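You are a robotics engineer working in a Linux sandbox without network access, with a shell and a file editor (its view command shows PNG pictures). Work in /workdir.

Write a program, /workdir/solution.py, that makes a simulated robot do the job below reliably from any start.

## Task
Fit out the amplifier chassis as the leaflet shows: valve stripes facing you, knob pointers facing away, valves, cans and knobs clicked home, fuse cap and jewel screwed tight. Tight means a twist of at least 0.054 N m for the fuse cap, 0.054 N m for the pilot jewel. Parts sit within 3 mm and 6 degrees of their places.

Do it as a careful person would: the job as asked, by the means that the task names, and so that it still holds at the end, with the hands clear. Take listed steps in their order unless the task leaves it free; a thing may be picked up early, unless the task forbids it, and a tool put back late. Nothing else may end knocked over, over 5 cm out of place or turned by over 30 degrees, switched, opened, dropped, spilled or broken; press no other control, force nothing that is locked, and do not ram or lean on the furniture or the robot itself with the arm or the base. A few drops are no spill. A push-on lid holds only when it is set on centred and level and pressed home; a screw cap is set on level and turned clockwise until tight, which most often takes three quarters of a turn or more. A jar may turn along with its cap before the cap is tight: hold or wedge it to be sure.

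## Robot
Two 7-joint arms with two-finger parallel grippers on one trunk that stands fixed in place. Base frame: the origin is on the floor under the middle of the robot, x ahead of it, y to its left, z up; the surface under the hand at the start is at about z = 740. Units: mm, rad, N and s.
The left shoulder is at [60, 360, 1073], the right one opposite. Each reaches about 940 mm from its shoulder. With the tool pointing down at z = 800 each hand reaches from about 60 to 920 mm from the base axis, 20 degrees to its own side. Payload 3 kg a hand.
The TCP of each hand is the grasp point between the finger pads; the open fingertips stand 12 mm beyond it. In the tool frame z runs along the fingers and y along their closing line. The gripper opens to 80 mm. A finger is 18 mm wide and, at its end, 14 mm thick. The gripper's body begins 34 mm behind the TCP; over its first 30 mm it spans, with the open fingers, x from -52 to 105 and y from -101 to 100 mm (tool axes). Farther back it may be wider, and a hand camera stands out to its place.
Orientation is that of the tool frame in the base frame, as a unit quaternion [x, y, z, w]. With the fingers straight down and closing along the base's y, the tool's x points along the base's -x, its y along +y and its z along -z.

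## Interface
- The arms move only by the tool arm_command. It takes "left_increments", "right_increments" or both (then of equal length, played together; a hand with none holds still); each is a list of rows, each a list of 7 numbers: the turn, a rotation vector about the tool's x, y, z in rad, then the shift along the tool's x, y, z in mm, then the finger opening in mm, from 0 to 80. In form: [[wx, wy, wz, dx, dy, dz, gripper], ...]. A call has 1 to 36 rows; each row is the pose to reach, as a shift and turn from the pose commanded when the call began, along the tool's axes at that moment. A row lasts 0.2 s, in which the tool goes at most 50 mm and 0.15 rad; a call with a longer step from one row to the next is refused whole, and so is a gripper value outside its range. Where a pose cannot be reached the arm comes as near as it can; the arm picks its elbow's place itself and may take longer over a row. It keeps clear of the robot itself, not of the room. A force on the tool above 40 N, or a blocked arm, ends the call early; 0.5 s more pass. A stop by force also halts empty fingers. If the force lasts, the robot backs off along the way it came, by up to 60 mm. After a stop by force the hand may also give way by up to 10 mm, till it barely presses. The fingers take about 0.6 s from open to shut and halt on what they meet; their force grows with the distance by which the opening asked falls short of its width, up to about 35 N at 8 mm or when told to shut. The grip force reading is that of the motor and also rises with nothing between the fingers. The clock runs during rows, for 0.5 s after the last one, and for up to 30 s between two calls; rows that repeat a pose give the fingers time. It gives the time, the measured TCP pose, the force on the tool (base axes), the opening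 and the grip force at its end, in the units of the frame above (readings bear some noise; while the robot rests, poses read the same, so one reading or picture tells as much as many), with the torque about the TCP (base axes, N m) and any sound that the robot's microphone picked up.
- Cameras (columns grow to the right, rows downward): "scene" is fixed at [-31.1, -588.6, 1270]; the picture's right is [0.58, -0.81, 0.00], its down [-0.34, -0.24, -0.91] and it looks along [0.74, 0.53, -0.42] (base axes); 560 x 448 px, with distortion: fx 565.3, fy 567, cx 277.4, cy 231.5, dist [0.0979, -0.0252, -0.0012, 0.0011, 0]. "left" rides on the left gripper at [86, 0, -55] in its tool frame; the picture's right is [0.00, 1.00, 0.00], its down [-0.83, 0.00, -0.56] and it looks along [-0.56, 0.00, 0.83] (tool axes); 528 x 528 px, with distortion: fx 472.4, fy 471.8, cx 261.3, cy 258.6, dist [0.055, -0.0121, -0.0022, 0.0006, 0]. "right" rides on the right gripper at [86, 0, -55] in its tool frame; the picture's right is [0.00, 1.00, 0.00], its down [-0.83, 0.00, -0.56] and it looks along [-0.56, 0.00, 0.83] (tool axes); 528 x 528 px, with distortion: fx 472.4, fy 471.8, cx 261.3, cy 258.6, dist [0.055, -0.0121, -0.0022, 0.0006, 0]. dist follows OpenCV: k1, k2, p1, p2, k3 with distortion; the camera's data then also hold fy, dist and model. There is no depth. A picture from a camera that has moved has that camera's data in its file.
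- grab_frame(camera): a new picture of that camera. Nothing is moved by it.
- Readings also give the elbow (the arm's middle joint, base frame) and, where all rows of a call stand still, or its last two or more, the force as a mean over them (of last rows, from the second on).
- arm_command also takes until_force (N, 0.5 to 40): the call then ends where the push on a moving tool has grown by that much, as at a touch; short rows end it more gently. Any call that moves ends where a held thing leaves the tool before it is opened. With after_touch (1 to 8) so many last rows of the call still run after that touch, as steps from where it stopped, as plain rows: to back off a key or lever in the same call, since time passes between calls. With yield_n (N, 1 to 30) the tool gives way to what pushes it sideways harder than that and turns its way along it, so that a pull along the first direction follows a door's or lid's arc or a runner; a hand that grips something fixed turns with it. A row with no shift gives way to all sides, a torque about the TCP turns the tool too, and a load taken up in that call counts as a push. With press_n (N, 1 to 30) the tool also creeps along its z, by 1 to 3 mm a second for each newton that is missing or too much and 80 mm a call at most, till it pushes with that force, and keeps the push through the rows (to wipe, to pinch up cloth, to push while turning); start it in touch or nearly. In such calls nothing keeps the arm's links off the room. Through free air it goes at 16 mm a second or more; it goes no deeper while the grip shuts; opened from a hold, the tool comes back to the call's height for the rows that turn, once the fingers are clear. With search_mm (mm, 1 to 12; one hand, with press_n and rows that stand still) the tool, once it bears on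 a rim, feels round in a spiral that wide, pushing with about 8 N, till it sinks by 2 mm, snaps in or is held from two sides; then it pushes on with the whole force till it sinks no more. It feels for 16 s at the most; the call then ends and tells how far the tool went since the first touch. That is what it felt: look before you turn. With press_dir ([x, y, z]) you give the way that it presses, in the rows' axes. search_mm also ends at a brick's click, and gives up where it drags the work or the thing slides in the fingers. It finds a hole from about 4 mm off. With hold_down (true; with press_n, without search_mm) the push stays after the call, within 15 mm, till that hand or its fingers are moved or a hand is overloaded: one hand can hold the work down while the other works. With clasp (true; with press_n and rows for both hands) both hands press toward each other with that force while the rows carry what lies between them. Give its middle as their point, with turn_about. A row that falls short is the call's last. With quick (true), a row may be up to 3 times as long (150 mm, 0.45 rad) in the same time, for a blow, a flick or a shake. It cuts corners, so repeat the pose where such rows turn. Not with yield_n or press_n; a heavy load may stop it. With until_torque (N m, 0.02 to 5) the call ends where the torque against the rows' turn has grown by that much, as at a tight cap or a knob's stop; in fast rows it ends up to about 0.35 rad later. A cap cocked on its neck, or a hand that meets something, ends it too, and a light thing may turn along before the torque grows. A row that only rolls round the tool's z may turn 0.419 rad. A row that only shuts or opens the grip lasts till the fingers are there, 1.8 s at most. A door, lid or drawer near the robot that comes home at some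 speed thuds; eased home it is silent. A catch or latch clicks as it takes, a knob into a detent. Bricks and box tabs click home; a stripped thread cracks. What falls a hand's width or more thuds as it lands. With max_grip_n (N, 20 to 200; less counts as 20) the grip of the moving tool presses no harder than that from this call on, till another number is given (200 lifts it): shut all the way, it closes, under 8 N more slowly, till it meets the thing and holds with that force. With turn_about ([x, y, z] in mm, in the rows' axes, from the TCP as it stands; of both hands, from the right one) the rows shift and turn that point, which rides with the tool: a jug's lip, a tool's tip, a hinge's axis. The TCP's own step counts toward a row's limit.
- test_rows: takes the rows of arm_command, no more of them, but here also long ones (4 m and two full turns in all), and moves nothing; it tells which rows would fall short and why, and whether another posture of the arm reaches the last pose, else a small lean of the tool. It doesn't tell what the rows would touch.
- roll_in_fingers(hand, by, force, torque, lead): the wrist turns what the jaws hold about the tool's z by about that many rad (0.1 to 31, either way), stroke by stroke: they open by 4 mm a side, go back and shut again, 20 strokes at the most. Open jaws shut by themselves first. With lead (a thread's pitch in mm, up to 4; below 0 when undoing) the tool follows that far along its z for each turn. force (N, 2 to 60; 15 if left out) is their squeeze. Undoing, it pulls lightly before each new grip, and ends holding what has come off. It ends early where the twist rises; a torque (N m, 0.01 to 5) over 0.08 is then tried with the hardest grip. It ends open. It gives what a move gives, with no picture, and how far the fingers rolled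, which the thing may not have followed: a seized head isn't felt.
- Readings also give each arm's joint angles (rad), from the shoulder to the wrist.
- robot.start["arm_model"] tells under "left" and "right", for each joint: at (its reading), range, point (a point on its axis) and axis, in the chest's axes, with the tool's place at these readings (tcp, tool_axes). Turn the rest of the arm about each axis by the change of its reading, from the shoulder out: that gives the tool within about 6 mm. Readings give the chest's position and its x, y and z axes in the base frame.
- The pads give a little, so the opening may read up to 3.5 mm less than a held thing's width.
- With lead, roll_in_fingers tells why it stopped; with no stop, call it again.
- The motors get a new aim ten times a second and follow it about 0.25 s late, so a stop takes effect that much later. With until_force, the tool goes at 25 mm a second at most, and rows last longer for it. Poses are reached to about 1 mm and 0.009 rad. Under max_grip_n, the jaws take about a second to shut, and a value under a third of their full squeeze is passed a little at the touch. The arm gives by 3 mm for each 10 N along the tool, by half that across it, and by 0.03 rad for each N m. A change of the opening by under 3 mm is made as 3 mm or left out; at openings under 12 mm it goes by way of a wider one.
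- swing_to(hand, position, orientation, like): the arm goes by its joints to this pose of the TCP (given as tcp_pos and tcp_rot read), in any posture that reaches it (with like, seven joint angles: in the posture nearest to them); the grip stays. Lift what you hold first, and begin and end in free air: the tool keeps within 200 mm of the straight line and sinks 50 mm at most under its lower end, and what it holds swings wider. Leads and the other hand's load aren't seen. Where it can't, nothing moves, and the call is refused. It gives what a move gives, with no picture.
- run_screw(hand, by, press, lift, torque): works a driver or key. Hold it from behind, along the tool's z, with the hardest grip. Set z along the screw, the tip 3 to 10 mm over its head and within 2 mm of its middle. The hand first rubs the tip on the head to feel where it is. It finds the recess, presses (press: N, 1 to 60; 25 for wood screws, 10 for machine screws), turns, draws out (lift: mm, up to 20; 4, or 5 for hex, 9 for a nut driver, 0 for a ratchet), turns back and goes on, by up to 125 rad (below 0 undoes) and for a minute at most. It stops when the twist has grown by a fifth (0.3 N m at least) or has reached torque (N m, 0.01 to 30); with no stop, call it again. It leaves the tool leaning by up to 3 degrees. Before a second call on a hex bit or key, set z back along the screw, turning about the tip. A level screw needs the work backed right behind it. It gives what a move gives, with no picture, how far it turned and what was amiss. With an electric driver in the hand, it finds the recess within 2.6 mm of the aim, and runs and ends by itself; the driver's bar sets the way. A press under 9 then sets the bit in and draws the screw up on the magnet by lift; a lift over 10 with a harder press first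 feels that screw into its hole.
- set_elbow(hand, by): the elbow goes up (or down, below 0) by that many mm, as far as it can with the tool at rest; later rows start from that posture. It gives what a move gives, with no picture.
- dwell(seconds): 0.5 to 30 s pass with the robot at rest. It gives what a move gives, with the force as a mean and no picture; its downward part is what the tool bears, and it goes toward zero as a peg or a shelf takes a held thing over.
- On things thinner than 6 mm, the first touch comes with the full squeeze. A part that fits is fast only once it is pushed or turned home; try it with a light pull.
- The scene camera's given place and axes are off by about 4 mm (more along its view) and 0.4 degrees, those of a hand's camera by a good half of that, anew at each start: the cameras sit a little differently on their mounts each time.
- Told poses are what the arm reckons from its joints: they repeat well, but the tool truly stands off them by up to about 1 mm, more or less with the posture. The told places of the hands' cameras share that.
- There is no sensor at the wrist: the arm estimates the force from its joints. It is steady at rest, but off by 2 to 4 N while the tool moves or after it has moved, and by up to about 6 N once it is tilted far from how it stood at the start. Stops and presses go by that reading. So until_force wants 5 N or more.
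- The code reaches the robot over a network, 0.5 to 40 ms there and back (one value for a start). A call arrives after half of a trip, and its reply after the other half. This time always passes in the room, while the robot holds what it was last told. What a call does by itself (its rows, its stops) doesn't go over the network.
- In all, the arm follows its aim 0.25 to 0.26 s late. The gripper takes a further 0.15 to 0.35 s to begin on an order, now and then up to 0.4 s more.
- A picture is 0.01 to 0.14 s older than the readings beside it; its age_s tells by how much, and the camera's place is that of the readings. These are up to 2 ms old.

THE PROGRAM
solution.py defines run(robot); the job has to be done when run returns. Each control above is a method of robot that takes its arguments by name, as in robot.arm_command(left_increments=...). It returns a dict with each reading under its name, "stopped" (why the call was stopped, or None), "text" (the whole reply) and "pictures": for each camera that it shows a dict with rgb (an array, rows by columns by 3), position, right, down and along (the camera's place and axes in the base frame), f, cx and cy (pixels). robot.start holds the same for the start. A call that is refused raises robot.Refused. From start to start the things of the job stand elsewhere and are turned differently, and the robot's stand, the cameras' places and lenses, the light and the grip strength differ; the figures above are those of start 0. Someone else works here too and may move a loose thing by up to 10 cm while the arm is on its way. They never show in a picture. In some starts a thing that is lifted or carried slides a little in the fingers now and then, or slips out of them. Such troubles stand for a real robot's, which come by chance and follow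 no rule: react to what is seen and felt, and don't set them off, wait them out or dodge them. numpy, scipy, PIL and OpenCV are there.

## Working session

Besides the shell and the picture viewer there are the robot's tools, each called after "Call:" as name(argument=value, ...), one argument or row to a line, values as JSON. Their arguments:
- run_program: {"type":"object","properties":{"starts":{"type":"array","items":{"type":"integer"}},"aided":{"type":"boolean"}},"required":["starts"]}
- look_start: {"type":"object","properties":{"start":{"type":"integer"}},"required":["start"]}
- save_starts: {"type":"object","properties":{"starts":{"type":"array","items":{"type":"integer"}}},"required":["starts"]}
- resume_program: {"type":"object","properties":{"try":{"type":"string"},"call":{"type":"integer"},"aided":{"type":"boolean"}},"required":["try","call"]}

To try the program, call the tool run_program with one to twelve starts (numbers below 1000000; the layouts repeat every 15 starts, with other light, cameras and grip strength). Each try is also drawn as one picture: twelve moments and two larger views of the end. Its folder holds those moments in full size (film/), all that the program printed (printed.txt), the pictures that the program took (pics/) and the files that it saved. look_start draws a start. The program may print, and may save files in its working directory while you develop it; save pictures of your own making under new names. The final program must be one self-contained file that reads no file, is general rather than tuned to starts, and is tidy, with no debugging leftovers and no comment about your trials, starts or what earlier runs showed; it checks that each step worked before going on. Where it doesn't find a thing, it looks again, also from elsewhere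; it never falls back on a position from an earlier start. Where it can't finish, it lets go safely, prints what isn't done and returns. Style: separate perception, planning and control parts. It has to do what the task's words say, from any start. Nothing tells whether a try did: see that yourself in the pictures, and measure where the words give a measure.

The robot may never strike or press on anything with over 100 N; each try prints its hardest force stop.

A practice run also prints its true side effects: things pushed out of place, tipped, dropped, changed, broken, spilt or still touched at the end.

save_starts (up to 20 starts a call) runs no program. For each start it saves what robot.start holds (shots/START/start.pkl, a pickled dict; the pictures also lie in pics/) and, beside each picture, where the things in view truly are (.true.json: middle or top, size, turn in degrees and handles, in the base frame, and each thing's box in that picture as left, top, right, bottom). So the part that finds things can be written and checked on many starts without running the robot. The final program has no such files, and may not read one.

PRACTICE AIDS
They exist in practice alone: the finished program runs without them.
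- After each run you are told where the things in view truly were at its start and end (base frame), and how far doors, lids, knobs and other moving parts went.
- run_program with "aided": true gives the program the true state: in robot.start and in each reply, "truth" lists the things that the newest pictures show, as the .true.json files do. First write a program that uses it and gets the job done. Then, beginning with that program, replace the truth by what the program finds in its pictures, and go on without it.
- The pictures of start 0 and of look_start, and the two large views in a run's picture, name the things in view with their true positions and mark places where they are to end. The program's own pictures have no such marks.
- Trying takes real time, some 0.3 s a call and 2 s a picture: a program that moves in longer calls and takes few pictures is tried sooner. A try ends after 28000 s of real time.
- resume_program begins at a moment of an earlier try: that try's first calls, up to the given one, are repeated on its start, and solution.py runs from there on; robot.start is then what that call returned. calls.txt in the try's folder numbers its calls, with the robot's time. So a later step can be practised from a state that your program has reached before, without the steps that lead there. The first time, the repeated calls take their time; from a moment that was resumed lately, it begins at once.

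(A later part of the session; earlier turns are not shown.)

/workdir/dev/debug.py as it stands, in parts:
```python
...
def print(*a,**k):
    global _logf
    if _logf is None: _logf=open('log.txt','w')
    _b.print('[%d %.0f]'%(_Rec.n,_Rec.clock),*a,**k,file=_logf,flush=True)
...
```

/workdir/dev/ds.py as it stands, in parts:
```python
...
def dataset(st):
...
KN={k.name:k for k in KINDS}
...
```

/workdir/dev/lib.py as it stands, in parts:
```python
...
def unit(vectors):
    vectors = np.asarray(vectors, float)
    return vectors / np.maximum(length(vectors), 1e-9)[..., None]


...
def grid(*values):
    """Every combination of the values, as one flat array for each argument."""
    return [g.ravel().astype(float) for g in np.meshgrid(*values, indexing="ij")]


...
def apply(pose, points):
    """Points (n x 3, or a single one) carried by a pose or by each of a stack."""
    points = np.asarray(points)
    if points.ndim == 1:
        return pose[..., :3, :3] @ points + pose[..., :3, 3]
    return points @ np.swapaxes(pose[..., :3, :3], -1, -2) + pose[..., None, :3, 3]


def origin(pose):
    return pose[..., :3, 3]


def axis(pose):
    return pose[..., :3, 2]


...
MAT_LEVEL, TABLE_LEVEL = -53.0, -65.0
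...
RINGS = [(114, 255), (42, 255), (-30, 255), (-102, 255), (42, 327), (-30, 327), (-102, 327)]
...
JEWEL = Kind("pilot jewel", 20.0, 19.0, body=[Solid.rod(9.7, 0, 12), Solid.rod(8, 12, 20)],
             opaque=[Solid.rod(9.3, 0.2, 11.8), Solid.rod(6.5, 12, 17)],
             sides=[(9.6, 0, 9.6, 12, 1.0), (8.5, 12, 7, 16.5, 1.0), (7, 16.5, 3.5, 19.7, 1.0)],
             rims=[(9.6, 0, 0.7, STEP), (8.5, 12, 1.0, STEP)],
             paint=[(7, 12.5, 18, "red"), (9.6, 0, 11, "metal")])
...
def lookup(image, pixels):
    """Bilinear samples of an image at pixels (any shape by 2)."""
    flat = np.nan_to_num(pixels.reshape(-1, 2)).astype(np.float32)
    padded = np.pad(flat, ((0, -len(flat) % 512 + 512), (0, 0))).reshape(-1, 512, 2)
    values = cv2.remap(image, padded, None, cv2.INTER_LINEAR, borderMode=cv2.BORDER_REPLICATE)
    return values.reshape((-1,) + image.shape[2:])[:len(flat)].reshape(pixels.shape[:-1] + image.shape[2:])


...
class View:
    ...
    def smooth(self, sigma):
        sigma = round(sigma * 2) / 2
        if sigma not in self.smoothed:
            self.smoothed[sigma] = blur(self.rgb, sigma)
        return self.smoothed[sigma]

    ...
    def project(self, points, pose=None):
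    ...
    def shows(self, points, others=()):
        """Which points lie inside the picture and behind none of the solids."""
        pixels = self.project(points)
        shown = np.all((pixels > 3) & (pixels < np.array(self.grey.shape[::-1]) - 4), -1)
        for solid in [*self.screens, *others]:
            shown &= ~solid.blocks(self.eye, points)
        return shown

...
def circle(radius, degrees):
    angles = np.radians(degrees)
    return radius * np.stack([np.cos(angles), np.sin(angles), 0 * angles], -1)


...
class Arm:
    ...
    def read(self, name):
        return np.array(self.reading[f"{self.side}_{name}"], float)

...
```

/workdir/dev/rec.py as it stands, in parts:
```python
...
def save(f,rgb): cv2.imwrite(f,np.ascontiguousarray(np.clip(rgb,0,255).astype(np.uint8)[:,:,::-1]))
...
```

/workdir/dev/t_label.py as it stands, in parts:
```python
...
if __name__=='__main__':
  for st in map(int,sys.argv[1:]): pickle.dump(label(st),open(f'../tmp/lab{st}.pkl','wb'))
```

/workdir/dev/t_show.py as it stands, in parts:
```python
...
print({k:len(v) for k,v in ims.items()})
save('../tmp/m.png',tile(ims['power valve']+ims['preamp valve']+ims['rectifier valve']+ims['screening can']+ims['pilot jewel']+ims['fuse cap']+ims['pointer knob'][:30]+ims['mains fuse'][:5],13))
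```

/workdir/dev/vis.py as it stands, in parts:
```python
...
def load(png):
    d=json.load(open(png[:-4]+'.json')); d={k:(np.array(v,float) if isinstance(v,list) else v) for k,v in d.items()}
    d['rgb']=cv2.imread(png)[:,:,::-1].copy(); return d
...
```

```bash
cd /workdir/dev; cat > t_col.py <<'E'
from ds import *
import matplotlib; matplotlib.use('Agg'); import matplotlib.pyplot as plt
S={}
def bill(k,p,v,r,lo,hi):
    a=axis(p); c=apply(p,k.middle); side=unit(np.cross(a,v.eye-c)); front=np.cross(side,a)
    u,s=grid(np.linspace(-.7,.7,5),np.linspace(lo+2,hi-2,5))
    return origin(p)+s[:,None]*a+r*(u[:,None]*side+np.sqrt(1-u*u)[:,None]*front)
for st in range(12):
    C,V,T=dataset(st); L=pickle.load(open(f'../tmp/lab{st}.pkl','rb')); line=[]
    for v in V:
        lg=np.log(v.smooth(1.0)+4)
        P=np.stack(grid(np.arange(-165,150,8),np.arange(-375,376,8),[MAT_LEVEL]),-1); P=P[v.shows(P)]
        if len(P)<50: continue
        c=lookup(lg,v.project(P)); ref=np.median(c,0); 
        if not v.close: line.append('%s%s'%(v.side[0],np.exp(ref).astype(int)))
        else: continue
        add=lambda n,P:S.setdefault(n,[]).append(lookup(lg,v.project(P[v.shows(P)]))-ref) if v.shows(P).any() else 0
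        add('mat',P[::12]); W=np.stack(grid(np.arange(-195,20,30),[-400,395,440,480],[TABLE_LEVEL]),-1); add('wood',W)
        W=np.stack(grid([-260,-300],np.arange(-400,400,40),[TABLE_LEVEL]),-1); add('floor',W)
        add('ring',np.concatenate([circle(14.5,np.arange(0,360,90))+[*r,-37] for r in RINGS]))
        for n,p,s,t,_ in L:
            k=KN[n]
            if t['tilt']<5 and k.family=='small': add(n+'top',apply(p,circle(5,np.arange(0,360,45))+Z*k.length*(0.9 if k is JEWEL else 1)))
            elif t['tilt']>5:
                for i,(r,lo,hi,col) in enumerate(k.paint): add((n if i==0 else 'anode' if k.family=='valve' else n+'2'),bill(k,p,v,r,lo,hi))
    if st<5: print(st,' '.join(line))
f,ax=plt.subplots(1,2,figsize=(16,8))
for i,(n,l) in enumerate(S.items()):
    c=np.concatenate(l); F=np.c_[c.mean(1),c[:,0]-c[:,1],c[:,1]-c[:,2]]
    print('%-18s'%n,len(c),np.percentile(F,[10,50,90],axis=0).T.round(2).tolist())
    F=F[np.random.permutation(len(F))[:500]]; col=plt.cm.tab20(i)
    ax[0].scatter(F[:,1],F[:,2],s=5,color=col,label=n); ax[1].scatter(F[:,1],F[:,0],s=5,color=col)
ax[0].legend(markerscale=4); ax[0].set_xlabel('r-g'); ax[0].set_ylabel('g-b'); ax[1].set_ylabel('lum'); plt.tight_layout(); plt.savefig('../tmp/m.png',dpi=85)
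E
python3 t_col.py
```

```text
Traceback (most recent call last):
  File "/workdir/dev/t_col.py", line 2, in <module>
    import matplotlib; matplotlib.use('Agg'); import matplotlib.pyplot as plt
    ^^^^^^^^^^^^^^^^^
ModuleNotFoundError: No module named 'matplotlib'
```

View /workdir/tmp/m.png

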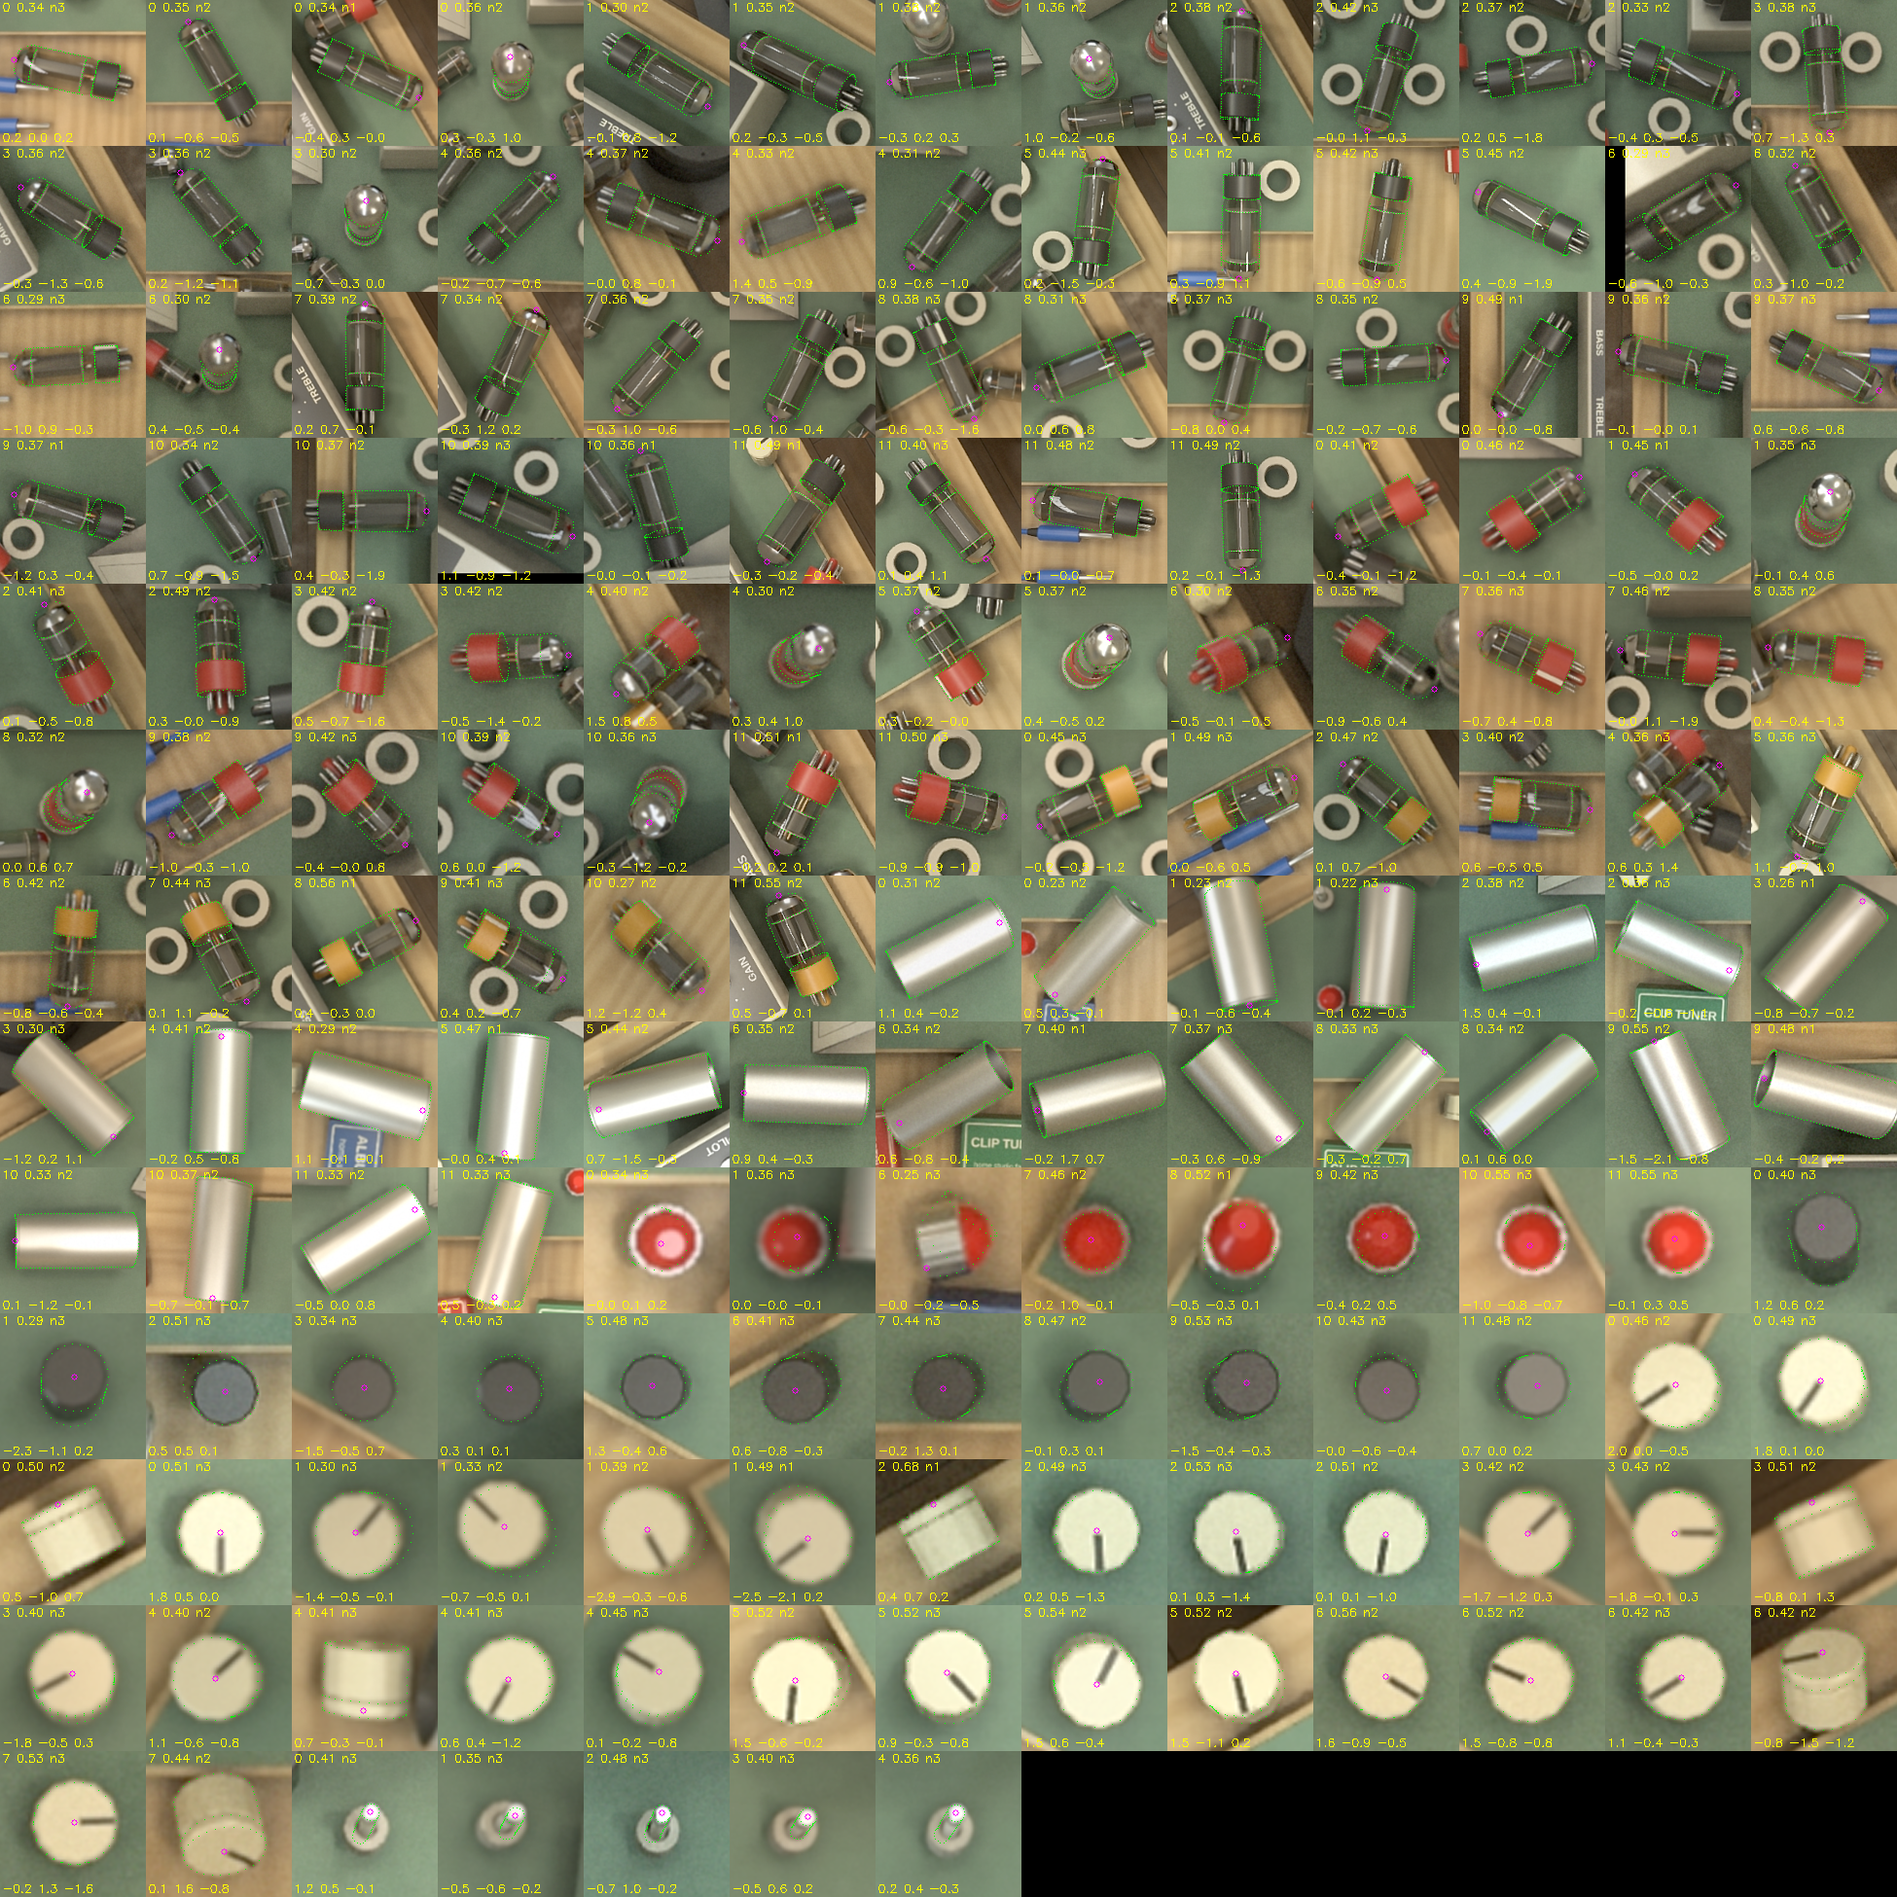

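```bash
cd /workdir/dev; rm -f ../tmp/m.png; python3 - <<'E'
s=open('t_col.py').read()
s=s.replace("import matplotlib; matplotlib.use('Agg'); import matplotlib.pyplot as plt\n","")
s=s[:s.index("f,ax=plt")]+'''
im=np.full((600,1300,3),255,np.uint8)
cols=[(0,160,0),(200,150,60),(90,50,20),(255,0,255),(0,0,0),(120,120,120),(255,0,0),(255,128,0),(0,0,255),(0,200,200),(200,200,0),(120,0,200),(150,0,0),(255,150,150),(100,200,100),(0,100,150)]
for i,(n,l) in enumerate(S.items()):
    c=np.concatenate(l); F=np.c_[c.mean(1),c[:,0]-c[:,1],c[:,1]-c[:,2]]
    print('%-18s'%n,len(c),np.percentile(F,[10,50,90],axis=0).T.round(2).tolist())
    F=F[np.random.permutation(len(F))[:500]]; col=cols[i]
    for f in F:
        cv2.circle(im,(int(100+f[1]*350),int(500-f[2]*450)),1,col,-1); cv2.circle(im,(int(750+f[1]*350),int(280-f[0]*200)),1,col,-1)
    cv2.putText(im,n,(5,15+14*i),0,0.45,col)
save('../tmp/m.png',im)
'''
open('t_col.py','w').write(s)
E
python3 t_col.py
```

```text
0 r[104 126  94] r[111 135 101] r[111 132  99] r[ 91 109  82] l[90 99 72] l[ 95 106  76] l[ 98 109  80] l[88 97 70]
1 r[80 93 70] r[83 98 73] r[82 97 73] r[67 80 60] l[74 85 65] l[73 87 65] l[75 87 65] l[77 91 69]
2 r[ 79 106  84] r[ 89 120  95] r[ 86 115  92] r[ 75 100  80] l[62 74 56] l[64 76 57] l[66 77 58] l[62 73 56]
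3 r[ 94 108  78] r[ 93 107  78] r[ 91 104  76] r[78 89 65] l[75 88 65] l[78 91 68] l[72 82 61] l[73 83 62]
4 r[ 85 105  78] r[ 84 103  77] r[ 93 113  84] r[ 90 109  82] l[79 95 70] l[76 89 66] l[77 90 67] l[68 79 59]
mat                6047 [[-0.41, -0.0, 0.18], [-0.04, -0.0, 0.19], [-0.04, 0.0, 0.03]]
floor              618 [[-1.35, -0.63, -0.26], [0.19, 0.37, 0.45], [-0.18, 0.03, 0.17]]
power valve        2467 [[-0.94, -0.57, -0.0], [0.16, 0.2, 0.25], [-0.17, -0.11, -0.01]]
preamp valve       942 [[-0.49, -0.13, 0.25], [0.89, 1.19, 1.36], [-0.13, 0.01, 0.15]]
anode              4121 [[-0.64, -0.21, 0.22], [0.16, 0.21, 0.25], [-0.17, -0.08, 0.03]]
pointer knobtop    692 [[0.53, 0.74, 0.87], [0.22, 0.26, 0.28], [-0.06, -0.01, 0.01]]
pointer knob       579 [[0.37, 0.6, 0.75], [0.24, 0.27, 0.3], [-0.03, 0.0, 0.06]]
wood               893 [[0.11, 0.39, 0.53], [0.34, 0.38, 0.42], [0.11, 0.19, 0.23]]
screening can      1246 [[0.02, 0.45, 0.93], [0.16, 0.22, 0.26], [-0.23, -0.12, -0.02]]
fuse captop        262 [[-0.56, -0.34, -0.01], [0.21, 0.23, 0.25], [-0.18, -0.16, -0.12]]
pilot jeweltop     144 [[-0.73, -0.52, 0.07], [0.95, 1.63, 1.85], [-0.14, 0.1, 0.29]]
ring               952 [[0.3, 0.72, 0.82], [0.18, 0.21, 0.23], [-0.1, -0.08, -0.05]]
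rectifier valve    695 [[-0.1, 0.2, 0.47], [0.46, 0.53, 0.58], [0.33, 0.67, 0.87]]
pilot jewel        75 [[-0.23, 0.34, 0.86], [0.18, 0.21, 0.33], [-0.28, -0.18, -0.03]]
pilot jewel2       75 [[-0.4, 0.03, 0.7], [0.2, 0.4, 1.55], [-0.25, -0.01, 0.17]]
```

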